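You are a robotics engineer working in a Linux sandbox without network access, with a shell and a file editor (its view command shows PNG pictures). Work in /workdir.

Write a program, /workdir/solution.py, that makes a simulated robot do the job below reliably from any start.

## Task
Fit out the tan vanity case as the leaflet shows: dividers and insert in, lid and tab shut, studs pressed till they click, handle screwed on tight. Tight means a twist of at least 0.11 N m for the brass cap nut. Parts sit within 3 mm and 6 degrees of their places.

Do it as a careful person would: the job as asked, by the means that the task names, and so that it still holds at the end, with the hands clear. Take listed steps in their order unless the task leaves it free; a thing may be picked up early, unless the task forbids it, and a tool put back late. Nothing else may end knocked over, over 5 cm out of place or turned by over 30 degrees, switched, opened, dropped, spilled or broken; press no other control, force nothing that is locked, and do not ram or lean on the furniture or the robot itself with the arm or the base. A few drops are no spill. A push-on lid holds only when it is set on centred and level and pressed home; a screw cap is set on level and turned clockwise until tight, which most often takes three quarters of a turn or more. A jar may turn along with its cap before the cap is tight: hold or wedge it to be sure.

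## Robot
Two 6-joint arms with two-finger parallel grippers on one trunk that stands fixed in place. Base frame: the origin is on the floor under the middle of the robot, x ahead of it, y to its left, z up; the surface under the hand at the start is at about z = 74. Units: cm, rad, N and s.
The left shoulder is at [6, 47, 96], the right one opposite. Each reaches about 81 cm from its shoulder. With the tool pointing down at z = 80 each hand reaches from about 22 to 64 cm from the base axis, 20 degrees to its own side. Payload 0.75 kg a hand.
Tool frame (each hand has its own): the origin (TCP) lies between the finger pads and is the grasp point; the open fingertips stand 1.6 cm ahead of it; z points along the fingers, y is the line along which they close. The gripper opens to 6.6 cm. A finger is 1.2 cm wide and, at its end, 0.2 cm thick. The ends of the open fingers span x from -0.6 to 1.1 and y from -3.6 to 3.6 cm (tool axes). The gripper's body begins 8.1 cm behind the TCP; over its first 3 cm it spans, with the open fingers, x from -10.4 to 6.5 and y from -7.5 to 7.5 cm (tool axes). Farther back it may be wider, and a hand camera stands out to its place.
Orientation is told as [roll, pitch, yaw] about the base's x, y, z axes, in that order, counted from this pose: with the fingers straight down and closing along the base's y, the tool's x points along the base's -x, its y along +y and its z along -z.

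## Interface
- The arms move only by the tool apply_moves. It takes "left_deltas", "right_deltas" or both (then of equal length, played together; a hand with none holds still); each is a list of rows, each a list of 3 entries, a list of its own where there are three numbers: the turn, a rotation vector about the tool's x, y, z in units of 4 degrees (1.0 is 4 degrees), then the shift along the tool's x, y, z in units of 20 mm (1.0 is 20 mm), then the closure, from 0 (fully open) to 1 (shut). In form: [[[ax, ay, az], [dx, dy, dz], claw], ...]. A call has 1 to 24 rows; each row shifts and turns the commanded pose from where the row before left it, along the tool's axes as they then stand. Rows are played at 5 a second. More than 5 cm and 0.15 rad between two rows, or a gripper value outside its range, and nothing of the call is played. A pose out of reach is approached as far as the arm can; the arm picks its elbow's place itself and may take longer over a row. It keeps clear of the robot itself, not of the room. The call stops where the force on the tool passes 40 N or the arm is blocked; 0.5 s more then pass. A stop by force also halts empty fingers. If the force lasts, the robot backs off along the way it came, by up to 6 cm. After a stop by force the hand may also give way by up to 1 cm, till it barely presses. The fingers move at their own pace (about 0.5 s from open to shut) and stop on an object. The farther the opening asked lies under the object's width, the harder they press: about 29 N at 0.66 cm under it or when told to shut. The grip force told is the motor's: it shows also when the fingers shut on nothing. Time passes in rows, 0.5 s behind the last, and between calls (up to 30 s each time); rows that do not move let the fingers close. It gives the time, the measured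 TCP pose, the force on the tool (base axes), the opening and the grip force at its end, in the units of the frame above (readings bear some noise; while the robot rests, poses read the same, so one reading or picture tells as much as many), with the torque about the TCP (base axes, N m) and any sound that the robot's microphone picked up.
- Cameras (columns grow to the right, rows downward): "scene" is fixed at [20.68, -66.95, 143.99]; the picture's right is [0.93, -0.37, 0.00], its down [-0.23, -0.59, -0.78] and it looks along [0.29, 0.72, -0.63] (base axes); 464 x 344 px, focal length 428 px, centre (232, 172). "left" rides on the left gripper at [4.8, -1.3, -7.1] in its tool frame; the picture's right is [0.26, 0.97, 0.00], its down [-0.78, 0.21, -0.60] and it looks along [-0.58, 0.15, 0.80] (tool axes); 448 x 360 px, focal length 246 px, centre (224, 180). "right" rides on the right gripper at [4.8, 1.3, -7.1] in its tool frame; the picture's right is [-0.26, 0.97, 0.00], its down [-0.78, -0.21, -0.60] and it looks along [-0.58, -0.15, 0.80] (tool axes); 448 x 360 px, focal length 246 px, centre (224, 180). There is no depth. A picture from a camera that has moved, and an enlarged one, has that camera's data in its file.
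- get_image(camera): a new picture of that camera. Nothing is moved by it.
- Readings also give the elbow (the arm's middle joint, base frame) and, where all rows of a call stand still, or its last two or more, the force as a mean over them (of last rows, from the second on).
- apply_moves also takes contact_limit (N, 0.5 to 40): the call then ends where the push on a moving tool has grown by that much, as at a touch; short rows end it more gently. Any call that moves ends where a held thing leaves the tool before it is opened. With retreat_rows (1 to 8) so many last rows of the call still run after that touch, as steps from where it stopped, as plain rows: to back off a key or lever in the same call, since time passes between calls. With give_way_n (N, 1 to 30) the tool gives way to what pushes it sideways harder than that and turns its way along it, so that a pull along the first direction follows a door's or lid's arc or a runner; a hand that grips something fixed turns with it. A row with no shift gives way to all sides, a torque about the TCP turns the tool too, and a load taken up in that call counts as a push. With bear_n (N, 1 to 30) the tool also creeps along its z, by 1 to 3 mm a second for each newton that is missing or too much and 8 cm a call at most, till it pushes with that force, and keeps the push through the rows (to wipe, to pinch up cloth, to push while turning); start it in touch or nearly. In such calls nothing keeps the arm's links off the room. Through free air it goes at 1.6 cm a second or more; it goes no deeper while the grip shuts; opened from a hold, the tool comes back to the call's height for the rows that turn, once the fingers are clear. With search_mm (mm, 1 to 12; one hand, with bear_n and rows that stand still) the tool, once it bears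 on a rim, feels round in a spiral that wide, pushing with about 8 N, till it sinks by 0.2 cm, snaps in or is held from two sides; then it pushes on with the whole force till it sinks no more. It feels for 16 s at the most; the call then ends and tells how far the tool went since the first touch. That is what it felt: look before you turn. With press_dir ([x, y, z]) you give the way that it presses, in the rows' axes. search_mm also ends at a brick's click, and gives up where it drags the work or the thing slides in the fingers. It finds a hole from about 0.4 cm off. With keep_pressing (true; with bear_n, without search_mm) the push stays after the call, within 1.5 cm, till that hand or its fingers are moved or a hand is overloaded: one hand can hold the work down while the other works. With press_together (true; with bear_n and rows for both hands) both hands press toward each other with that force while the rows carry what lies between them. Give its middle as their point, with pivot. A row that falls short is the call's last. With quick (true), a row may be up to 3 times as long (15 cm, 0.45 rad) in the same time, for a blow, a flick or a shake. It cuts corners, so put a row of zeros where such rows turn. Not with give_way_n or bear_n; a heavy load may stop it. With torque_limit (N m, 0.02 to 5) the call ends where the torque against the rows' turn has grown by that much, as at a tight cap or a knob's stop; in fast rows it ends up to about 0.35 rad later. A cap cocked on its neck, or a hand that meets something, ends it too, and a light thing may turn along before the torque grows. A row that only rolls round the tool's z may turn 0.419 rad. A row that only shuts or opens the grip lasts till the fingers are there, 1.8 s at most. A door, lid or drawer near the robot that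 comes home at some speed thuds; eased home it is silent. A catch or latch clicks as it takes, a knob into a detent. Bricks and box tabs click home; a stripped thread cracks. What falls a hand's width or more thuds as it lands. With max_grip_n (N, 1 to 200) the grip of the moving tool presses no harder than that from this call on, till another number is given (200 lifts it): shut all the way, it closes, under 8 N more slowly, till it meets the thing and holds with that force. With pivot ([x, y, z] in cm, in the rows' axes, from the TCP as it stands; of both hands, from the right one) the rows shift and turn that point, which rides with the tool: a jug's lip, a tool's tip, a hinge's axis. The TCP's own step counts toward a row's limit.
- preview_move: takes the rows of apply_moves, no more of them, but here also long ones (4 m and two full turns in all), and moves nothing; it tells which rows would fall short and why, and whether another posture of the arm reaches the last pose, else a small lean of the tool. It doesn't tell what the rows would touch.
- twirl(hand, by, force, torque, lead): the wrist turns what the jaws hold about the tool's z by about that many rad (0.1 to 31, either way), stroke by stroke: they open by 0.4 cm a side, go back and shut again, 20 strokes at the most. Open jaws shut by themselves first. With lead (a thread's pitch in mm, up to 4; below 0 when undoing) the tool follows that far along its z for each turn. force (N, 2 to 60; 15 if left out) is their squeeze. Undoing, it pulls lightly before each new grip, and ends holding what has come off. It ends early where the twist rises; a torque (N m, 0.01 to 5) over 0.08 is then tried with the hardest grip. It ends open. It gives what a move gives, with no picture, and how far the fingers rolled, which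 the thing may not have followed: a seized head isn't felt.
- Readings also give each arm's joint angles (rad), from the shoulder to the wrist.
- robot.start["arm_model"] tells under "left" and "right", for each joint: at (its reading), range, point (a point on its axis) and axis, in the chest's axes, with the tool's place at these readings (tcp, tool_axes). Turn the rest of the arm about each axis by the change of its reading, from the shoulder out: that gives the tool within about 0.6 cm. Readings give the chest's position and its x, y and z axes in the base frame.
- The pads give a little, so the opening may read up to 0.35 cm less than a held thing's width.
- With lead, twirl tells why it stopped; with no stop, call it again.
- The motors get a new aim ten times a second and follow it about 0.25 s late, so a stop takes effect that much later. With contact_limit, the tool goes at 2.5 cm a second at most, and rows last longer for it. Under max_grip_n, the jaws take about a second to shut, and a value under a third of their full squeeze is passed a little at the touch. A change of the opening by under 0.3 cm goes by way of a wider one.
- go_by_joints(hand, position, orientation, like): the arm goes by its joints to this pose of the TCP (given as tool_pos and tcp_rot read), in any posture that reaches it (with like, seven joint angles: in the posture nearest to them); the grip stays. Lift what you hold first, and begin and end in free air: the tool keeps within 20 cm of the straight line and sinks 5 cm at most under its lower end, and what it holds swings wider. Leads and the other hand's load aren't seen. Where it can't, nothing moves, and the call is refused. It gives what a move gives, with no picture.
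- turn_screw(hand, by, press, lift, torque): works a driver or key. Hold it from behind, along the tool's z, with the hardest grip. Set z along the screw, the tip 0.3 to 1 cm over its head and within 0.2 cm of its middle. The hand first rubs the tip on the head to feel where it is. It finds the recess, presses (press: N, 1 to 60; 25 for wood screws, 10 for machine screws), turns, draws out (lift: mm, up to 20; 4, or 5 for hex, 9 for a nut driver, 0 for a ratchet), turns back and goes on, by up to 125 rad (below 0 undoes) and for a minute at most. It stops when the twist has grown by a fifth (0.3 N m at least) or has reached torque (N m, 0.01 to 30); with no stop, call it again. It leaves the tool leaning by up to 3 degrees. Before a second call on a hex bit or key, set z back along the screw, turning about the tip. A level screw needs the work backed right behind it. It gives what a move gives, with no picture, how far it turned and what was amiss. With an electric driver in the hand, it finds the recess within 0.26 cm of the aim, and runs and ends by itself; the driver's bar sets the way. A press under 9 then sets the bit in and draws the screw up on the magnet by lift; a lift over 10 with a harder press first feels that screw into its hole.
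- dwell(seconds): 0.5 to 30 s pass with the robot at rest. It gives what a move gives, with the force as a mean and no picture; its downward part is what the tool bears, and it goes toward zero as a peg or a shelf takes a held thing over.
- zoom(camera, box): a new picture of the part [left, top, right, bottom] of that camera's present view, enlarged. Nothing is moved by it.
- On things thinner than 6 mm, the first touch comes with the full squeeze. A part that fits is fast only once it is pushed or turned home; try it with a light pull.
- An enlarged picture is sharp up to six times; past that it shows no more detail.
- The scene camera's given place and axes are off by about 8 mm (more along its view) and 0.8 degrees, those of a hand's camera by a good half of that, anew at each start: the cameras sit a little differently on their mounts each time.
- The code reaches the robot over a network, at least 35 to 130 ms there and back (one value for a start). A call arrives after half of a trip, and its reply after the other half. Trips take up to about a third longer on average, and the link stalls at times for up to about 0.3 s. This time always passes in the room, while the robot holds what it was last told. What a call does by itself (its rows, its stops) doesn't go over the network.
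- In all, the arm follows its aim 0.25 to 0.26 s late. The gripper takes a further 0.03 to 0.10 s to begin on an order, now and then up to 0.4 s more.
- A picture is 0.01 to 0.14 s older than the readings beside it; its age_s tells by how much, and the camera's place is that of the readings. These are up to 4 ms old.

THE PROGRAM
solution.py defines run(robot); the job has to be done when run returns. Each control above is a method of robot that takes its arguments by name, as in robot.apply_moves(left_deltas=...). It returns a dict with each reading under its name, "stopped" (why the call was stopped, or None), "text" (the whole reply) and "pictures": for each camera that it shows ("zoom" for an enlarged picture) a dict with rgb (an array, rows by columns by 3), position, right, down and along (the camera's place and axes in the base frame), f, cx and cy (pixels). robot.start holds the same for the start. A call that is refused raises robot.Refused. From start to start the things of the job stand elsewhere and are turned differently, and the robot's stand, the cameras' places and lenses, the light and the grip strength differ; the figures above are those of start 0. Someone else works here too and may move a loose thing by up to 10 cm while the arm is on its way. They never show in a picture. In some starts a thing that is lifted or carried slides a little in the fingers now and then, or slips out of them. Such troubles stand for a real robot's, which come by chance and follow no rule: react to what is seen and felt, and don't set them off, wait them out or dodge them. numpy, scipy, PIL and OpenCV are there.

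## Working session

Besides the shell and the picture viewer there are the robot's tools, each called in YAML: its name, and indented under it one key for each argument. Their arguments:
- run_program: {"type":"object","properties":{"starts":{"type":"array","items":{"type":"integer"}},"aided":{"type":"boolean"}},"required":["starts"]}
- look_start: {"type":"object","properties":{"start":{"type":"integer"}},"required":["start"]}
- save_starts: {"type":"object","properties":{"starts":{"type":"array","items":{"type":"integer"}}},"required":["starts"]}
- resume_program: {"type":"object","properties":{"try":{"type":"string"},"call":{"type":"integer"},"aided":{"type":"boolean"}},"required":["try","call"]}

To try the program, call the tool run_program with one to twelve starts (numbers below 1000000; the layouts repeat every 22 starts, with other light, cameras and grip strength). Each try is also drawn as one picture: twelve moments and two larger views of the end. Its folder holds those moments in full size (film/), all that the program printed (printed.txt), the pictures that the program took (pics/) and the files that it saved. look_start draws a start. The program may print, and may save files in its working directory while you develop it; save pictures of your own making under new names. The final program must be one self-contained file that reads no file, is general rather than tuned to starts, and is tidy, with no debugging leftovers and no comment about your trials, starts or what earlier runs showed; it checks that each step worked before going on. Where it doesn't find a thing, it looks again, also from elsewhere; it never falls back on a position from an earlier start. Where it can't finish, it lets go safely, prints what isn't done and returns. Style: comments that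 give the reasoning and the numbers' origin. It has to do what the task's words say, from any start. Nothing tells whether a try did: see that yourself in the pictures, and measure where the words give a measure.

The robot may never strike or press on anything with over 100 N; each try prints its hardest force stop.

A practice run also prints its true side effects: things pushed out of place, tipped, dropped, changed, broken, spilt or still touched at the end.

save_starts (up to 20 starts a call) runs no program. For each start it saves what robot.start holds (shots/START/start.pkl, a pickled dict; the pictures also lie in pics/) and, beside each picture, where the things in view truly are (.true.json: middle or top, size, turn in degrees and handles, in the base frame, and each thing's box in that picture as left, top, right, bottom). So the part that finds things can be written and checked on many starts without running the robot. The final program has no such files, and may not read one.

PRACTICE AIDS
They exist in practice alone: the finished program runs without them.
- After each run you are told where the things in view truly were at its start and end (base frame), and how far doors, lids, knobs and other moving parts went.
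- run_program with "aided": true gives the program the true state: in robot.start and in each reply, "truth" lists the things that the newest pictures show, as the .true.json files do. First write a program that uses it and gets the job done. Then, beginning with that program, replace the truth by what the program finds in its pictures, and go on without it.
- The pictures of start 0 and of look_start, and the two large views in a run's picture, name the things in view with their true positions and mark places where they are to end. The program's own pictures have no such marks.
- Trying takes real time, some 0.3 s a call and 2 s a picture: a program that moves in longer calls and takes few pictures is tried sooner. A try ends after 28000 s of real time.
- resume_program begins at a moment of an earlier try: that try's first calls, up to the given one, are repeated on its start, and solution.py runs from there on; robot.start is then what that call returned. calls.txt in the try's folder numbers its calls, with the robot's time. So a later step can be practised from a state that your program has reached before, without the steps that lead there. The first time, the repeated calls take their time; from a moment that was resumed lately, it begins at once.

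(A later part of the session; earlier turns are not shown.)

run_program:
  starts: [0,1,2,4,6,7,8,9,10,11]
  aided: true

```text
start 0: the program ran to its end; ended at 106 s after 75 calls; force stops 0; side effects: none; picture: runs/025_start0/film.png
truly, at the start (base frame, cm): tan vanity case middle [52.2, 9.4, 77.9], turned 72.0 degrees; long divider middle [52.7, 27.9, 76.8], turned 9.0 degrees; short divider middle [53.4, 23.5, 76.8], turned 9.0 degrees; cream jewellery insert middle [35.5, 4.2, 75.3], turned 95.0 degrees; leather handle middle [32.0, 23.1, 75.5], turned -106.0 degrees; brass handle collar middle [52.2, -14.2, 75.3], turned 59.0 degrees; brass handle collar middle [29.8, -8.1, 74.3], turned 56.0 degrees; brass cap nut middle [53.4, -23.4, 74.9], turned 177.0 degrees; brass cap nut middle [35.8, -24.2, 75.0], turned 75.0 degrees; brass corner stud middle [53.8, -25.8, 74.8], turned -50.0 degrees; brass corner stud middle [46.2, -24.7, 74.8], turned -14.0 degrees; brass corner stud middle [62.2, -17.1, 74.8], turned 111.0 degrees; brass corner stud middle [28.5, -14.4, 74.8], turned -176.0 degrees; closing tab middle [43.4, 12.3, 94.7], turned to 85.0 degrees (shut 0.0, open 100.0); vanity case lid middle [45.1, 11.7, 87.1], turned to 102.0 degrees (shut 0.0, open 102.0); divider stand middle [53.1, 25.7, 75.0], turned -81.0 degrees
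truly, at the end (base frame, cm): tan vanity case middle [52.2, 9.4, 77.9], turned 72.0 degrees; long divider middle [52.7, 27.9, 76.8], turned 9.0 degrees; cream jewellery insert middle [35.5, 4.2, 75.3], turned 95.0 degrees; leather handle middle [32.0, 23.1, 75.5], turned -106.0 degrees; brass handle collar middle [52.2, -14.2, 75.3], turned 59.0 degrees; brass handle collar middle [29.8, -8.1, 74.3], turned 56.0 degrees; brass cap nut middle [53.4, -23.4, 74.9], turned 177.0 degrees; brass cap nut middle [35.8, -24.2, 75.0], turned 75.0 degrees; brass corner stud middle [53.8, -25.8, 74.8], turned -50.0 degrees; brass corner stud middle [46.2, -24.7, 74.8], turned -14.0 degrees; brass corner stud middle [62.2, -17.1, 74.8], turned 111.0 degrees; brass corner stud middle [28.5, -14.4, 74.8], turned -176.0 degrees; brown oil bottle middle [35.8, 43.3, 77.3], turned -90.0 degrees; white cleaner bottle middle [35.8, 49.3, 77.7], turned -90.0 degrees; grey suede eraser middle [29.8, 46.3, 75.5], turned -94.0 degrees; white paint trough middle [33.7, -39.5, 75.5], turned -90.0 degrees
truly, parts that move: closing tab turns from 0 (shut) to 100 (open) degrees: 85 at the start, 85 to 85 on the way, 85 at the end; vanity case lid turns from 0 (shut) to 102 (open) degrees: 102 at the start, 102 to 102 on the way, 102 at the end

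start 1: the program ran to its end; ended at 101 s after 75 calls; force stops 0; side effects: none; picture: runs/025_start1/film.png
truly, at the start (base frame, cm): tan vanity case middle [45.5, 17.0, 77.9], turned 0.0 degrees; long divider middle [34.1, 35.4, 76.8], turned 12.0 degrees; short divider middle [35.0, 31.1, 76.8], turned 12.0 degrees; cream jewellery insert middle [29.2, 17.8, 75.3], turned -93.0 degrees; leather handle middle [47.7, 36.1, 75.5], turned 106.0 degrees; brass handle collar middle [45.9, 6.2, 74.3], turned -87.0 degrees; brass handle collar middle [62.1, -6.8, 74.3], turned 107.0 degrees; brass cap nut middle [38.4, 7.7, 75.0], turned -131.0 degrees; brass cap nut middle [36.8, 2.5, 74.9], turned -6.0 degrees; brass corner stud middle [43.1, -17.9, 74.8], turned -157.0 degrees; brass corner stud middle [64.0, 13.7, 74.8], turned 123.0 degrees; closing tab middle [45.5, 26.2, 94.7], turned to 85.0 degrees (shut 0.0, open 100.0); vanity case lid middle [45.5, 24.5, 87.1], turned to 102.0 degrees (shut 0.0, open 102.0); fittings board middle [40.5, -4.5, 74.5], turned -90.0 degrees; roller cheek middle [43.5, -23.5, 76.3], turned -90.0 degrees; white paint trough middle [28.7, -29.5, 75.5], turned -90.0 degrees
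truly, at the end (base frame, cm): tan vanity case middle [45.5, 17.0, 77.9], turned 0.0 degrees; long divider middle [34.1, 35.4, 76.8], turned 12.0 degrees; short divider middle [35.0, 31.1, 76.8], turned 12.0 degrees; cream jewellery insert middle [29.2, 17.8, 75.3], turned -93.0 degrees; leather handle middle [47.7, 36.1, 75.5], turned 106.0 degrees; brass handle collar middle [45.9, 6.2, 74.3], turned -87.0 degrees; brass handle collar middle [62.1, -6.8, 74.3], turned 107.0 degrees; brass cap nut middle [38.4, 7.7, 75.0], turned -131.0 degrees; brass cap nut middle [36.8, 2.5, 74.9], turned -6.0 degrees; brass corner stud middle [43.1, -17.9, 74.8], turned -157.0 degrees; closing tab middle [45.5, 26.2, 94.7], turned to 85.0 degrees (shut 0.0, open 100.0); vanity case lid middle [45.5, 24.5, 87.1], turned to 102.0 degrees (shut 0.0, open 102.0); trough lid middle [27.5, -40.8, 75.2], turned -90.0 degrees; divider stand middle [34.6, 33.3, 75.0], turned -78.0 degrees; brown oil bottle middle [30.8, 53.3, 77.3], turned -90.0 degrees; white paint trough middle [28.7, -29.5, 75.5], turned -90.0 degrees
truly, parts that move: closing tab turns from 0 (shut) to 100 (open) degrees: 85 at the start, 85 to 85 on the way, 85 at the end; vanity case lid turns from 0 (shut) to 102 (open) degrees: 102 at the start, 102 to 102 on the way, 102 at the end

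start 2: the program ran to its end; ended at 103 s after 75 calls; force stops 0; side effects: none; picture: runs/025_start2/film.png
truly, at the start (base frame, cm): tan vanity case middle [53.7, 24.3, 77.9], turned 171.0 degrees; long divider middle [46.6, 52.6, 76.8], turned -12.0 degrees; short divider middle [45.7, 48.3, 76.8], turned -12.0 degrees; cream jewellery insert middle [36.3, 17.7, 75.3], turned -87.0 degrees; leather handle middle [35.5, 41.1, 75.5], turned -176.0 degrees; brass handle collar middle [42.1, -14.1, 74.3], turned 0.0 degrees; brass handle collar middle [35.6, -10.8, 74.3], turned -170.0 degrees; brass cap nut middle [59.4, -5.4, 75.0], turned -53.0 degrees; brass cap nut middle [47.7, -12.1, 75.0], turned 6.0 degrees; brass corner stud middle [52.6, 37.7, 74.8], turned 116.0 degrees; brass corner stud middle [27.4, -4.3, 74.8], turned 60.0 degrees; closing tab middle [52.3, 15.2, 94.7], turned to 85.0 degrees (shut 0.0, open 100.0); vanity case lid middle [52.6, 16.9, 87.1], turned to 102.0 degrees (shut 0.0, open 102.0); white paint trough middle [33.7, -24.5, 75.5], turned -90.0 degrees; roller cheek middle [48.5, -18.5, 76.3], turned -90.0 degrees; fittings board middle [45.5, 0.5, 74.5], turned -90.0 degrees
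truly, at the end (base frame, cm): tan vanity case middle [53.7, 24.3, 77.9], turned 171.0 degrees; long divider middle [46.6, 52.6, 76.8], turned -12.0 degrees; short divider middle [45.7, 48.3, 76.8], turned -12.0 degrees; cream jewellery insert middle [36.3, 17.7, 75.3], turned -87.0 degrees; leather handle middle [35.5, 41.1, 75.5], turned -176.0 degrees; brass handle collar middle [42.1, -14.1, 74.3], turned 0.0 degrees; brass handle collar middle [35.6, -10.8, 74.3], turned -170.0 degrees; brass cap nut middle [59.4, -5.4, 75.0], turned -53.0 degrees; brass cap nut middle [47.7, -12.1, 75.0], turned 6.0 degrees; brass corner stud middle [52.6, 37.7, 74.8], turned 116.0 degrees; brass corner stud middle [27.4, -4.3, 74.8], turned 60.0 degrees; trough lid middle [32.5, -35.8, 75.2], turned -90.0 degrees; red thumb nut middle [31.0, -51.5, 74.7], turned -90.0 degrees; black bearing keeper middle [39.5, -51.8, 75.8], turned -90.0 degrees; brown oil bottle middle [35.8, 58.3, 77.3], turned -90.0 degrees; white paint trough middle [33.7, -24.5, 75.5], turned -90.0 degrees
truly, parts that move: closing tab turns from 0 (shut) to 100 (open) degrees: 85 at the start, 85 to 85 on the way, 85 at the end; vanity case lid turns from 0 (shut) to 102 (open) degrees: 102 at the start, 102 to 102 on the way, 102 at the end

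start 4: the program ran to its end; ended at 0 s after 0 calls; force stops 0; side effects: none; picture: runs/025_start4/film.png
truly, at the start (base frame, cm): tan vanity case middle [42.4, 1.6, 77.9], turned 77.0 degrees; long divider middle [47.1, 22.8, 76.8], turned 2.0 degrees; short divider middle [47.3, 18.4, 76.8], turned 2.0 degrees; cream jewellery insert middle [28.4, -5.0, 75.3], turned -90.0 degrees; leather handle middle [30.3, 18.1, 75.5], turned -104.0 degrees; brass handle collar middle [59.5, -9.4, 74.3], turned 157.0 degrees; brass handle collar middle [28.5, -35.0, 74.3], turned -88.0 degrees; brass cap nut middle [54.0, -7.4, 75.0], turned -47.0 degrees; brass cap nut middle [24.3, -16.1, 75.0], turned 20.0 degrees; brass corner stud middle [37.4, -13.8, 74.8], turned -72.0 degrees; brass corner stud middle [51.7, -13.8, 74.8], turned -150.0 degrees; closing tab middle [33.4, 3.6, 94.7], turned to 85.0 degrees (shut 0.0, open 100.0); vanity case lid middle [35.1, 3.3, 87.1], turned to 102.0 degrees (shut 0.0, open 102.0); roller cheek middle [43.5, -43.5, 76.3], turned -90.0 degrees; fittings board middle [40.5, -24.5, 74.5], turned -90.0 degrees; divider stand middle [47.2, 20.6, 75.0], turned -88.0 degrees
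truly, at the end (base frame, cm): tan vanity case middle [42.4, 1.6, 77.9], turned 77.0 degrees; long divider middle [47.1, 22.8, 76.8], turned 2.0 degrees; short divider middle [47.3, 18.4, 76.8], turned 2.0 degrees; cream jewellery insert middle [28.4, -5.0, 75.3], turned -90.0 degrees; leather handle middle [30.3, 18.1, 75.5], turned -104.0 degrees; brass handle collar middle [59.5, -9.4, 74.3], turned 157.0 degrees; brass handle collar middle [28.5, -35.0, 74.3], turned -88.0 degrees; brass cap nut middle [54.0, -7.4, 75.0], turned -47.0 degrees; brass cap nut middle [24.3, -16.1, 75.0], turned 20.0 degrees; brass corner stud middle [37.4, -13.8, 74.8], turned -72.0 degrees; brass corner stud middle [51.7, -13.8, 74.8], turned -150.0 degrees; closing tab middle [33.4, 3.6, 94.7], turned to 85.0 degrees (shut 0.0, open 100.0); vanity case lid middle [35.1, 3.3, 87.1], turned to 102.0 degrees (shut 0.0, open 102.0); roller cheek middle [43.5, -43.5, 76.3], turned -90.0 degrees; fittings board middle [40.5, -24.5, 74.5], turned -90.0 degrees; divider stand middle [47.2, 20.6, 75.0], turned -88.0 degrees
truly, parts that move: closing tab turns from 0 (shut) to 100 (open) degrees: 85 at the start, 85 to 85 on the way, 85 at the end; vanity case lid turns from 0 (shut) to 102 (open) degrees: 102 at the start, 102 to 102 on the way, 102 at the end

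start 6: the program ran to its end; ended at 103 s after 75 calls; force stops 0; side effects: none; picture: runs/025_start6/film.png
truly, at the start (base frame, cm): tan vanity case middle [52.3, 15.9, 77.9], turned 134.0 degrees; long divider middle [52.1, 35.5, 76.8], turned -35.0 degrees; short divider middle [49.5, 31.9, 76.8], turned -35.0 degrees; cream jewellery insert middle [27.2, 20.6, 75.3], turned -90.0 degrees; leather handle middle [30.0, 38.5, 75.5], turned 152.0 degrees; brass handle collar middle [28.5, -5.1, 74.3], turned 65.0 degrees; brass handle collar middle [37.6, 8.1, 74.3], turned -26.0 degrees; brass cap nut middle [39.1, -1.9, 76.0], turned 139.0 degrees; brass cap nut middle [31.4, 7.6, 75.0], turned -169.0 degrees; brass corner stud middle [57.5, 2.8, 74.8], turned 106.0 degrees; brass corner stud middle [36.3, -11.8, 74.8], turned 149.0 degrees; brass corner stud middle [36.2, 14.8, 74.8], turned 170.0 degrees; closing tab middle [45.7, 9.5, 94.7], turned to 85.0 degrees (shut 0.0, open 100.0); vanity case lid middle [47.0, 10.7, 87.1], turned to 102.0 degrees (shut 0.0, open 102.0); fittings board middle [40.5, -4.5, 74.5], turned -90.0 degrees; brown oil bottle middle [30.8, 53.3, 77.3], turned -90.0 degrees
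truly, at the end (base frame, cm): tan vanity case middle [52.3, 15.9, 77.9], turned 134.0 degrees; long divider middle [52.1, 35.5, 76.8], turned -35.0 degrees; short divider middle [49.5, 31.9, 76.8], turned -35.0 degrees; cream jewellery insert middle [27.2, 20.6, 75.3], turned -90.0 degrees; leather handle middle [30.0, 38.5, 75.5], turned 152.0 degrees; brass handle collar middle [28.5, -5.1, 74.3], turned 65.0 degrees; brass handle collar middle [37.6, 8.1, 74.3], turned -26.0 degrees; brass cap nut middle [39.1, -1.9, 76.0], turned 139.0 degrees; brass cap nut middle [31.4, 7.6, 75.0], turned -169.0 degrees; brass corner stud middle [36.2, 14.8, 74.8], turned 170.0 degrees; trough lid middle [27.5, -40.8, 75.2], turned -90.0 degrees; brown oil bottle middle [30.8, 53.3, 77.3], turned -90.0 degrees; white paint trough middle [28.7, -29.5, 75.5], turned -90.0 degrees; roller base middle [41.2, -43.0, 78.0], turned -90.0 degrees; roller cheek middle [43.5, -30.5, 76.3], turned -90.0 degrees; black bearing keeper middle [34.5, -56.8, 75.8], turned -90.0 degrees
truly, parts that move: closing tab turns from 0 (shut) to 100 (open) degrees: 85 at the start, 85 to 85 on the way, 85 at the end; vanity case lid turns from 0 (shut) to 102 (open) degrees: 102 at the start, 102 to 102 on the way, 102 at the end

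start 7: the program ran to its end; ended at 100 s after 75 calls; force stops 0; side effects: none; picture: runs/025_start7/film.png
truly, at the start (base frame, cm): tan vanity case middle [61.5, 14.4, 77.9], turned 98.0 degrees; long divider middle [56.2, 43.0, 76.8], turned -38.0 degrees; short divider middle [53.5, 39.5, 76.8], turned -38.0 degrees; cream jewellery insert middle [32.4, 9.7, 75.3], turned -90.0 degrees; leather handle middle [37.4, 31.6, 75.5], turned -68.0 degrees; brass handle collar middle [49.1, -12.2, 75.1], turned -69.0 degrees; brass handle collar middle [41.7, 9.8, 74.3], turned 4.0 degrees; brass cap nut middle [50.2, 11.1, 75.0], turned -139.0 degrees; brass cap nut middle [50.7, -18.4, 75.0], turned 101.0 degrees; brass corner stud middle [32.9, -1.8, 74.8], turned -122.0 degrees; brass corner stud middle [39.5, -18.5, 74.8], turned -111.0 degrees; brass corner stud middle [47.6, 18.1, 74.8], turned 145.0 degrees; brass corner stud middle [40.9, 4.7, 74.8], turned -86.0 degrees; closing tab middle [52.4, 13.1, 94.7], turned to 85.0 degrees (shut 0.0, open 100.0); vanity case lid middle [54.1, 13.3, 87.1], turned to 102.0 degrees (shut 0.0, open 102.0); roller cheek middle [48.5, -23.5, 76.3], turned -90.0 degrees
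truly, at the end (base frame, cm): tan vanity case middle [61.5, 14.4, 77.9], turned 98.0 degrees; long divider middle [56.2, 43.0, 76.8], turned -38.0 degrees; short divider middle [53.5, 39.5, 76.8], turned -38.0 degrees; cream jewellery insert middle [32.4, 9.7, 75.3], turned -90.0 degrees; leather handle middle [37.4, 31.6, 75.5], turned -68.0 degrees; brass handle collar middle [49.1, -12.2, 75.1], turned -69.0 degrees; brass handle collar middle [41.7, 9.8, 74.3], turned 4.0 degrees; brass cap nut middle [50.2, 11.1, 75.0], turned -139.0 degrees; brass cap nut middle [50.7, -18.4, 75.0], turned 101.0 degrees; brass corner stud middle [39.5, -18.5, 74.8], turned -111.0 degrees; trough lid middle [32.5, -40.8, 75.2], turned -90.0 degrees; brown oil bottle middle [35.8, 53.3, 77.3], turned -90.0 degrees; white paint trough middle [33.7, -29.5, 75.5], turned -90.0 degrees; grey suede eraser middle [29.8, 56.3, 75.5], turned -94.0 degrees; roller base middle [46.2, -43.0, 78.0], turned -90.0 degrees; red thumb nut middle [31.0, -56.5, 74.7], turned -90.0 degrees
truly, parts that move: closing tab turns from 0 (shut) to 100 (open) degrees: 85 at the start, 85 to 85 on the way, 85 at the end; vanity case lid turns from 0 (shut) to 102 (open) degrees: 102 at the start, 102 to 102 on the way, 102 at the end

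start 8: the program ran to its end; ended at 102 s after 75 calls; force stops 0; side effects: none; picture: runs/025_start8/film.png
truly, at the start (base frame, cm): tan vanity case middle [41.7, 7.8, 77.9], turned -81.0 degrees; long divider middle [42.9, 33.7, 76.8], turned -27.0 degrees; short divider middle [41.0, 29.8, 76.8], turned -27.0 degrees; cream jewellery insert middle [27.5, 2.4, 75.3], turned -94.0 degrees; leather handle middle [33.3, 21.4, 75.5], turned 0.0 degrees; brass handle collar middle [29.8, -21.9, 74.3], turned -21.0 degrees; brass handle collar middle [23.0, -15.8, 74.3], turned 174.0 degrees; brass cap nut middle [57.6, -1.7, 75.0], turned 11.0 degrees; brass cap nut middle [42.7, -17.5, 76.0], turned -10.0 degrees; brass corner stud middle [52.2, -23.9, 74.8], turned -9.0 degrees; brass corner stud middle [55.7, -6.3, 74.8], turned 158.0 degrees; brass corner stud middle [55.9, -17.0, 74.8], turned -154.0 degrees; closing tab middle [50.8, 9.3, 94.7], turned to 85.0 degrees (shut 0.0, open 100.0); vanity case lid middle [49.1, 9.0, 87.1], turned to 102.0 degrees (shut 0.0, open 102.0); fittings board middle [38.5, -13.6, 74.5], turned -90.0 degrees; roller cheek middle [43.5, -33.5, 76.3], turned -90.0 degrees
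truly, at the end (base frame, cm): tan vanity case middle [41.7, 7.8, 77.9], turned -81.0 degrees; long divider middle [42.9, 33.7, 76.8], turned -27.0 degrees; short divider middle [41.0, 29.8, 76.8], turned -27.0 degrees; cream jewellery insert middle [27.5, 2.4, 75.3], turned -94.0 degrees; leather handle middle [33.3, 21.4, 75.5], turned 0.0 degrees; brass handle collar middle [29.8, -21.9, 74.3], turned -21.0 degrees; brass handle collar middle [23.0, -15.8, 74.3], turned 174.0 degrees; brass cap nut middle [57.6, -1.7, 75.0], turned 11.0 degrees; brass cap nut middle [42.7, -17.5, 76.0], turned -10.0 degrees; brass corner stud middle [52.2, -23.9, 74.8], turned -9.0 degrees; brass corner stud middle [55.7, -6.3, 74.8], turned 158.0 degrees; brass corner stud middle [55.9, -17.0, 74.8], turned -154.0 degrees; brown oil bottle middle [30.8, 43.3, 77.3], turned -90.0 degrees; white cleaner bottle middle [30.8, 49.3, 77.7], turned -90.0 degrees; white paint trough middle [28.7, -39.5, 75.5], turned -90.0 degrees; grey suede eraser middle [24.8, 46.3, 75.5], turned -94.0 degrees
truly, parts that move: closing tab turns from 0 (shut) to 100 (open) degrees: 85 at the start, 85 to 85 on the way, 85 at the end; vanity case lid turns from 0 (shut) to 102 (open) degrees: 102 at the start, 102 to 102 on the way, 102 at the end

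start 9: the program ran to its end; ended at 105 s after 75 calls; force stops 0; side effects: none; picture: runs/025_start9/film.png
truly, at the start (base frame, cm): tan vanity case middle [51.2, 23.0, 77.9], turned 13.0 degrees; long divider middle [50.3, 48.4, 76.8], turned -17.0 degrees; short divider middle [49.1, 44.2, 76.8], turned -17.0 degrees; cream jewellery insert middle [32.1, 20.1, 75.3], turned -87.0 degrees; leather handle middle [43.9, 36.6, 75.5], turned -165.0 degrees; brass handle collar middle [29.0, -4.2, 74.3], turned 164.0 degrees; brass handle collar middle [68.1, 16.0, 74.3], turned 144.0 degrees; brass cap nut middle [30.9, 5.1, 75.0], turned -108.0 degrees; brass cap nut middle [59.7, -2.6, 75.0], turned -148.0 degrees; brass corner stud middle [33.1, -14.6, 74.8], turned -102.0 degrees; brass corner stud middle [40.3, 12.3, 74.8], turned 49.0 degrees; closing tab middle [49.1, 32.0, 94.7], turned to 85.0 degrees (shut 0.0, open 100.0); vanity case lid middle [49.5, 30.3, 87.1], turned to 102.0 degrees (shut 0.0, open 102.0); fittings board middle [45.5, 0.5, 74.5], turned -90.0 degrees; roller cheek middle [48.5, -18.5, 76.3], turned -90.0 degrees; white paint trough middle [33.7, -24.5, 75.5], turned -90.0 degrees
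truly, at the end (base frame, cm): tan vanity case middle [51.2, 23.0, 77.9], turned 13.0 degrees; long divider middle [50.3, 48.4, 76.8], turned -17.0 degrees; short divider middle [49.1, 44.2, 76.8], turned -17.0 degrees; cream jewellery insert middle [32.1, 20.1, 75.3], turned -87.0 degrees; leather handle middle [43.9, 36.6, 75.5], turned -165.0 degrees; brass handle collar middle [29.0, -4.2, 74.3], turned 164.0 degrees; brass handle collar middle [68.1, 16.0, 74.3], turned 144.0 degrees; brass cap nut middle [30.9, 5.1, 75.0], turned -108.0 degrees; brass cap nut middle [59.7, -2.6, 75.0], turned -148.0 degrees; brass corner stud middle [33.1, -14.6, 74.8], turned -102.0 degrees; brass corner stud middle [40.3, 12.3, 74.8], turned 49.0 degrees; closing tab middle [49.1, 32.0, 94.7], turned to 85.0 degrees (shut 0.0, open 100.0); vanity case lid middle [49.5, 30.3, 87.1], turned to 102.0 degrees (shut 0.0, open 102.0); trough lid middle [32.5, -35.8, 75.2], turned -90.0 degrees; red thumb nut middle [31.0, -51.5, 74.7], turned -90.0 degrees; black bearing keeper middle [39.5, -51.8, 75.8], turned -90.0 degrees
truly, parts that move: closing tab turns from 0 (shut) to 100 (open) degrees: 85 at the start, 85 to 85 on the way, 85 at the end; vanity case lid turns from 0 (shut) to 102 (open) degrees: 102 at the start, 102 to 102 on the way, 102 at the end

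start 10: the program ran to its end; ended at 101 s after 75 calls; force stops 0; side effects: none; picture: runs/025_start10/film.png
truly, at the start (base frame, cm): tan vanity case middle [54.3, 18.0, 77.9], turned 8.0 degrees; long divider middle [54.5, 40.9, 76.8], turned 23.0 degrees; short divider middle [56.2, 36.9, 76.8], turned 23.0 degrees; cream jewellery insert middle [28.5, 16.5, 75.3], turned -80.0 degrees; leather handle middle [35.9, 40.4, 75.5], turned -37.0 degrees; brass handle collar middle [45.4, 4.4, 74.3], turned 155.0 degrees; brass handle collar middle [39.6, 13.5, 74.3], turned -179.0 degrees; brass corner stud middle [40.6, 21.9, 74.8], turned -164.0 degrees; brass corner stud middle [42.9, -19.0, 74.8], turned 8.0 degrees; brass corner stud middle [55.6, 2.2, 74.8], turned -175.0 degrees; closing tab middle [53.0, 27.1, 94.7], turned to 85.0 degrees (shut 0.0, open 100.0); fittings board middle [40.5, -4.5, 74.5], turned -90.0 degrees; vanity case lid middle [53.3, 25.4, 87.1], turned to 102.0 degrees (shut 0.0, open 102.0); roller cheek middle [43.5, -23.5, 76.3], turned -90.0 degrees; white paint trough middle [28.7, -29.5, 75.5], turned -90.0 degrees; roller cheek middle [43.5, -30.5, 76.3], turned -90.0 degrees
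truly, at the end (base frame, cm): tan vanity case middle [54.3, 18.0, 77.9], turned 8.0 degrees; long divider middle [54.5, 40.9, 76.8], turned 23.0 degrees; short divider middle [56.2, 36.9, 76.8], turned 23.0 degrees; cream jewellery insert middle [28.5, 16.5, 75.3], turned -80.0 degrees; leather handle middle [35.9, 40.4, 75.5], turned -37.0 degrees; brass handle collar middle [45.4, 4.4, 74.3], turned 155.0 degrees; brass handle collar middle [39.6, 13.5, 74.3], turned -179.0 degrees; brass corner stud middle [40.6, 21.9, 74.8], turned -164.0 degrees; brass corner stud middle [42.9, -19.0, 74.8], turned 8.0 degrees; closing tab middle [53.0, 27.1, 94.7], turned to 85.0 degrees (shut 0.0, open 100.0); trough lid middle [27.5, -40.8, 75.2], turned -90.0 degrees; brown oil bottle middle [30.8, 53.3, 77.3], turned -90.0 degrees; white paint trough middle [28.7, -29.5, 75.5], turned -90.0 degrees; roller base middle [41.2, -43.0, 78.0], turned -90.0 degrees; vanity case lid middle [53.3, 25.4, 87.1], turned to 102.0 degrees (shut 0.0, open 102.0); roller cheek middle [43.5, -30.5, 76.3], turned -90.0 degrees
truly, parts that move: closing tab turns from 0 (shut) to 100 (open) degrees: 85 at the start, 85 to 85 on the way, 85 at the end; vanity case lid turns from 0 (shut) to 102 (open) degrees: 102 at the start, 102 to 102 on the way, 102 at the end

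start 11: the program ran to its end; ended at 2 s after 1 calls; force stops 0; side effects: none; picture: runs/025_start11/film.png
truly, at the start (base frame, cm): tan vanity case middle [43.6, 23.5, 77.9], turned -94.0 degrees; long divider middle [41.6, 55.2, 76.8], turned -31.0 degrees; short divider middle [39.3, 51.4, 76.8], turned -31.0 degrees; cream jewellery insert middle [29.4, 23.1, 75.3], turned -92.0 degrees; leather handle middle [38.6, 44.4, 75.5], turned -3.0 degrees; brass handle collar middle [52.6, 36.4, 74.3], turned 148.0 degrees; brass handle collar middle [54.8, 24.6, 74.3], turned -155.0 degrees; brass cap nut middle [39.9, 0.4, 76.0], turned 87.0 degrees; brass cap nut middle [23.7, 6.8, 75.0], turned -138.0 degrees; brass corner stud middle [43.4, -6.9, 74.8], turned -13.0 degrees; brass corner stud middle [44.6, 38.1, 74.8], turned 88.0 degrees; closing tab middle [52.8, 22.8, 94.7], turned to 85.0 degrees (shut 0.0, open 100.0); vanity case lid middle [51.0, 23.0, 87.1], turned to 102.0 degrees (shut 0.0, open 102.0); fittings board middle [41.7, 1.2, 74.5], turned -94.0 degrees; roller cheek middle [43.5, -13.5, 76.3], turned -90.0 degrees; divider stand middle [40.5, 53.3, 75.0], turned -121.0 degrees
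truly, at the end (base frame, cm): tan vanity case middle [43.6, 23.5, 77.9], turned -94.0 degrees; long divider middle [41.6, 55.2, 76.8], turned -31.0 degrees; short divider middle [39.3, 51.4, 76.8], turned -31.0 degrees; cream jewellery insert middle [29.4, 23.1, 75.3], turned -92.0 degrees; leather handle middle [38.6, 44.4, 75.5], turned -3.0 degrees; brass handle collar middle [52.6, 36.4, 74.3], turned 148.0 degrees; brass handle collar middle [54.8, 24.6, 74.3], turned -155.0 degrees; brass cap nut middle [39.9, 0.4, 76.0], turned 87.0 degrees; brass cap nut middle [23.7, 6.8, 75.0], turned -138.0 degrees; brass corner stud middle [43.4, -6.9, 74.8], turned -13.0 degrees; brass corner stud middle [44.6, 38.1, 74.8], turned 88.0 degrees; fittings board middle [41.7, 1.2, 74.5], turned -94.0 degrees; roller cheek middle [43.5, -13.5, 76.3], turned -90.0 degrees; closing tab middle [52.8, 22.8, 94.7], turned to 85.0 degrees (shut 0.0, open 100.0); white paint trough middle [28.7, -19.5, 75.5], turned -90.0 degrees; roller cheek middle [43.5, -20.5, 76.3], turned -90.0 degrees
truly, parts that move: closing tab turns from 0 (shut) to 100 (open) degrees: 85 at the start, 85 to 85 on the way, 85 at the end; vanity case lid turns from 0 (shut) to 102 (open) degrees: 102 at the start, 102 to 102 on the way, 102 at the end
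```

```bash
cd /workdir; cat tmp/mem.txt | awk 'NR%3==0' | tr '\n' ';'; for d in runs/025*; do echo $d; cat $d/out.txt; done
```

```text
02:13:05 280 2;02:13:35 279 2;02:14:05 411 11;02:14:35 605 26;02:15:05 743 34;02:15:35 794 34;02:16:05 891 26;runs/025_start0
calibration 508 0.28178791507509526 [[   0.45   -1.      4.92    0.78   -7.61  -19.63  451.97 -241.92 -595.42   -4.05    4.57    2.03   -7.31   40.6  -111.93    0.39   -4.08   -0.      0.37   -7.59    2.59]
 [ -17.56   -3.96   -1.29   45.62    0.46   23.69  496.05  176.73 1044.59   -3.81    5.74    2.82    6.56  -40.05  112.36    0.66    4.08   -0.06    0.38   -1.24    0.19]] [8.72 7.36 9.01 0.31 0.34 0.4 ] [ 64  74  59  34   6  32  15  12  20  17  11  66  15  70  85  34  32  87 125  95 112  60  72  89   2  32  33  81  30 115  31  66 141  21  66 136]
5.678534564
Traceback (most recent call last):
  File "solution.py", line 462, in run
    try: main(L)
         ~~~~^^^
  File "solution.py", line 481, in main
    pickle.dump((arms,views,X),open('survey.pkl','wb'))
    ~~~~~~~~~~~^^^^^^^^^^^^^^^^^^^^^^^^^^^^^^^^^^^^^^^^
_pickle.PicklingError: Can't pickle <class '<run_path>.Arm'>: import of module '<run_path>' failed

runs/025_start1
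calibration 623 0.3200549488952537 [[ -20.46   -5.28   -2.99   44.68   22.06  -31.74  225.67  523.01  835.87   -1.73   -1.52   -1.09   12.43  129.48   13.62   -0.38    0.61    0.07   -1.21    1.34    2.05]
 [  16.74    0.41   -4.04  -35.48   -6.12    1.8   -41.43  102.14  -71.74   -0.86   10.17    7.83  -14.46 -129.7   -11.36    0.27   -0.63    0.06   -2.29    3.78   -0.11]] [ 9.5  10.04 13.53  0.3   0.3   0.47] [141 127 118  74  80  57  22  44  47  93  93 124  42 127 176  93  81 160  78  91  97  32  35  79   7  45  40  64  23 131  50  76 101  41  15 110]
6.381096997999999
Traceback (most recent call last):
  File "solution.py", line 462, in run
    try: main(L)
         ~~~~^^^
  File "solution.py", line 481, in main
    pickle.dump((arms,views,X),open('survey.pkl','wb'))
    ~~~~~~~~~~~^^^^^^^^^^^^^^^^^^^^^^^^^^^^^^^^^^^^^^^^
_pickle.PicklingError: Can't pickle <class '<run_path>.Arm'>: import of module '<run_path>' failed

runs/025_start10
calibration 374 0.2766042755828566 [[  -9.5    -4.55   -3.39   75.19  -16.72    8.04  398.39 -463.77 -576.59    2.5     8.54    4.34   -2.9   233.77  -67.04   -1.65   -1.18    0.03    0.78    2.62    1.71]
 [ -15.38    0.19    1.62    3.98   41.73   11.21 -140.83 -222.77  701.67    0.32    3.44    3.53    1.42 -233.95   67.72    2.29    1.17   -0.06   -2.19    1.24   -3.18]] [7.33 6.09 8.46 0.26 0.35 0.36] [ 95  83  88  42  45  38  14  20  20  66  70  37  21  97 109  47  62 132  44  27  44  41   0  46  14  36  21   9   2  92  19   6  35   4   7  56]
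5.055853248
Traceback (most recent call last):
  File "solution.py", line 462, in run
    try: main(L)
         ~~~~^^^
  File "solution.py", line 481, in main
    pickle.dump((arms,views,X),open('survey.pkl','wb'))
    ~~~~~~~~~~~^^^^^^^^^^^^^^^^^^^^^^^^^^^^^^^^^^^^^^^^
_pickle.PicklingError: Can't pickle <class '<run_path>.Arm'>: import of module '<run_path>' failed

runs/025_start11
Traceback (most recent call last):
  File "solution.py", line 462, in run
    try: main(L)
         ~~~~^^^
  File "solution.py", line 470, in main
    s=np.sign(A.shoulder[1]); T=A.tip(); T[2,3]=max(T[2,3],102); A.follow(np.vstack([A.line(T),A.solve(TP(30,40*s,102))]))
                                                                                     ~~~~~~^^^
  File "solution.py", line 249, in line
    raise Setback("out of the %s arm's reach" % self.name)
<run_path>.Setback: out of the right arm's reach

runs/025_start2
calibration 772 0.3081136348842164 [[  -3.76   -1.75   -4.03   -2.23   40.69   31.84 -321.13  935.53  650.16    0.48    0.04    0.49    7.21  -80.77  -28.62    0.98    0.44    0.01    0.85    0.28    0.17]
 [  12.36    2.06   -5.6   -25.14   13.56   18.75 -293.56  128.15  407.55    2.63    3.75    4.68   -8.21   81.69   29.37   -0.72   -0.44    0.04    0.04    3.37   -1.18]] [11.08 10.94 13.4   0.47  0.41  0.55] [170 143 152  84  84 123  20  42  52 123  91 125  74 144 185  84  76 175 131  91 107  29  27 122  19  69  52  73  31 160  63  54  88  31  44 138]
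7.602694918999999
Traceback (most recent call last):
  File "solution.py", line 462, in run
    try: main(L)
         ~~~~^^^
  File "solution.py", line 481, in main
    pickle.dump((arms,views,X),open('survey.pkl','wb'))
    ~~~~~~~~~~~^^^^^^^^^^^^^^^^^^^^^^^^^^^^^^^^^^^^^^^^
_pickle.PicklingError: Can't pickle <class '<run_path>.Arm'>: import of module '<run_path>' failed

runs/025_start4
Traceback (most recent call last):
  File "solution.py", line 462, in run
    try: main(L)
         ~~~~^^^
  File "solution.py", line 470, in main
    s=np.sign(A.shoulder[1]); T=A.tip(); T[2,3]=max(T[2,3],102); A.follow(np.vstack([A.line(T),A.solve(TP(30,40*s,102))]))
                                                                                     ~~~~~~^^^
  File "solution.py", line 249, in line
    raise Setback("out of the %s arm's reach" % self.name)
<run_path>.Setback: out of the left arm's reach

runs/025_start6
calibration 424 0.27733620380530805 [[   0.81   10.24   -3.38  -25.68   15.2    -2.42 -282.64 -140.6   273.3     3.8    -3.14   -1.02    5.72  -26.21   -3.28    0.25    0.52   -0.     -1.91    5.82    1.12]
 [  16.06   10.48   -2.01  -19.21  -19.72   26.51 -121.21  281.56 -604.29   -0.8    -6.98   -3.83   -5.97   26.2     3.74   -0.22   -0.52    0.06   -0.4    -1.3     3.24]] [9.6  7.35 6.86 0.31 0.59 0.52] [66 72 74 46 63 59 18 23 37 61 56 97 23 79 90 54 61 93 78 58 74 20 17 42  0 18 15 42 18 76 10 34 82 11 43 85]
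5.039451681
Traceback (most recent call last):
  File "solution.py", line 462, in run
    try: main(L)
         ~~~~^^^
  File "solution.py", line 481, in main
    pickle.dump((arms,views,X),open('survey.pkl','wb'))
    ~~~~~~~~~~~^^^^^^^^^^^^^^^^^^^^^^^^^^^^^^^^^^^^^^^^
_pickle.PicklingError: Can't pickle <class '<run_path>.Arm'>: import of module '<run_path>' failed

runs/025_start7
calibration 611 0.3275891656873995 [[  -7.68    0.9    -4.23   18.48   22.12  -72.95  -55.02 -357.22 -274.53    1.26    3.33    5.05   -4.48  269.87   32.06   -4.42   -0.51    0.03   -0.78   -2.42    2.89]
 [ -10.59    0.36   -3.69   47.03   12.11   47.25 -263.67  509.27  329.85   -9.07   -5.39   -1.38    0.78 -269.38  -30.77    4.13    0.52   -0.04    0.48    0.88    0.04]] [ 9.13 10.42 10.44  0.4   0.36  0.48] [138  92 122  49  58  62  20  47  47  85  75  85  38 131 172  68  56 147  90  66  64  46  23  99  17  44  54  47  17 140  51  73 106  51  48  85]
6.63575073
Traceback (most recent call last):
  File "solution.py", line 462, in run
    try: main(L)
         ~~~~^^^
  File "solution.py", line 481, in main
    pickle.dump((arms,views,X),open('survey.pkl','wb'))
    ~~~~~~~~~~~^^^^^^^^^^^^^^^^^^^^^^^^^^^^^^^^^^^^^^^^
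_pickle.PicklingError: Can't pickle <class '<run_path>.Arm'>: import of module '<run_path>' failed

runs/025_start8
calibration 328 0.2669334298908423 [[   2.84  -12.16    2.63  -10.75   55.74    0.14 -343.8   -22.06 -797.72   -6.5    -4.24   -1.63   -2.39  -22.59  -89.07    0.07    0.38   -0.01    0.59    1.49    0.98]
 [  -3.05   -9.68    2.45   19.49   43.08  -11.19  -89.59  270.73  496.76   -1.4     7.78    5.84    1.41   22.58   90.18    0.77   -0.39   -0.01   -0.79    3.17   -1.25]] [7.11 8.23 8.45 0.37 0.35 0.3 ] [56 76 46 39  6 40 16 36 28 24 33 48 55 55 59 19 49 75 81 39 51 23 28 45  0 10  8 46 21 52 32 24 32 14 25 55]
4.804231379
Traceback (most recent call last):
  File "solution.py", line 462, in run
    try: main(L)
         ~~~~^^^
  File "solution.py", line 481, in main
    pickle.dump((arms,views,X),open('survey.pkl','wb'))
    ~~~~~~~~~~~^^^^^^^^^^^^^^^^^^^^^^^^^^^^^^^^^^^^^^^^
_pickle.PicklingError: Can't pickle <class '<run_path>.Arm'>: import of module '<run_path>' failed

runs/025_start9
calibration 690 0.3299908189538623 [[ -30.13    3.38   -2.45   54.42   11.48   15.63  712.27 -105.29 -545.67   -3.98   -1.28   -4.59    9.16  280.52 -220.62   -2.14   -5.74    0.11   -1.41    1.42    0.91]
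 [  -6.88    5.65  -12.8    50.16  -40.57  -24.71 -518.11 -385.34 -412.34   -1.28    5.04    5.26   -9.9  -281.34  223.91    4.22    5.73   -0.02   -1.39   -2.37   -0.14]] [11.33 15.4  19.83  0.39  0.45  0.55] [143 132 150 114  84 110  16  49  60 106  53  96  69 131 178  77  73 171  62  68  67  52  20 105  23  49  62  76  37 149  82  36 110  26  23  80]
6.890301198
Traceback (most recent call last):
  File "solution.py", line 462, in run
    try: main(L)
         ~~~~^^^
  File "solution.py", line 481, in main
    pickle.dump((arms,views,X),open('survey.pkl','wb'))
    ~~~~~~~~~~~^^^^^^^^^^^^^^^^^^^^^^^^^^^^^^^^^^^^^^^^
_pickle.PicklingError: Can't pickle <class '<run_path>.Arm'>: import of module '<run_path>' failed
```

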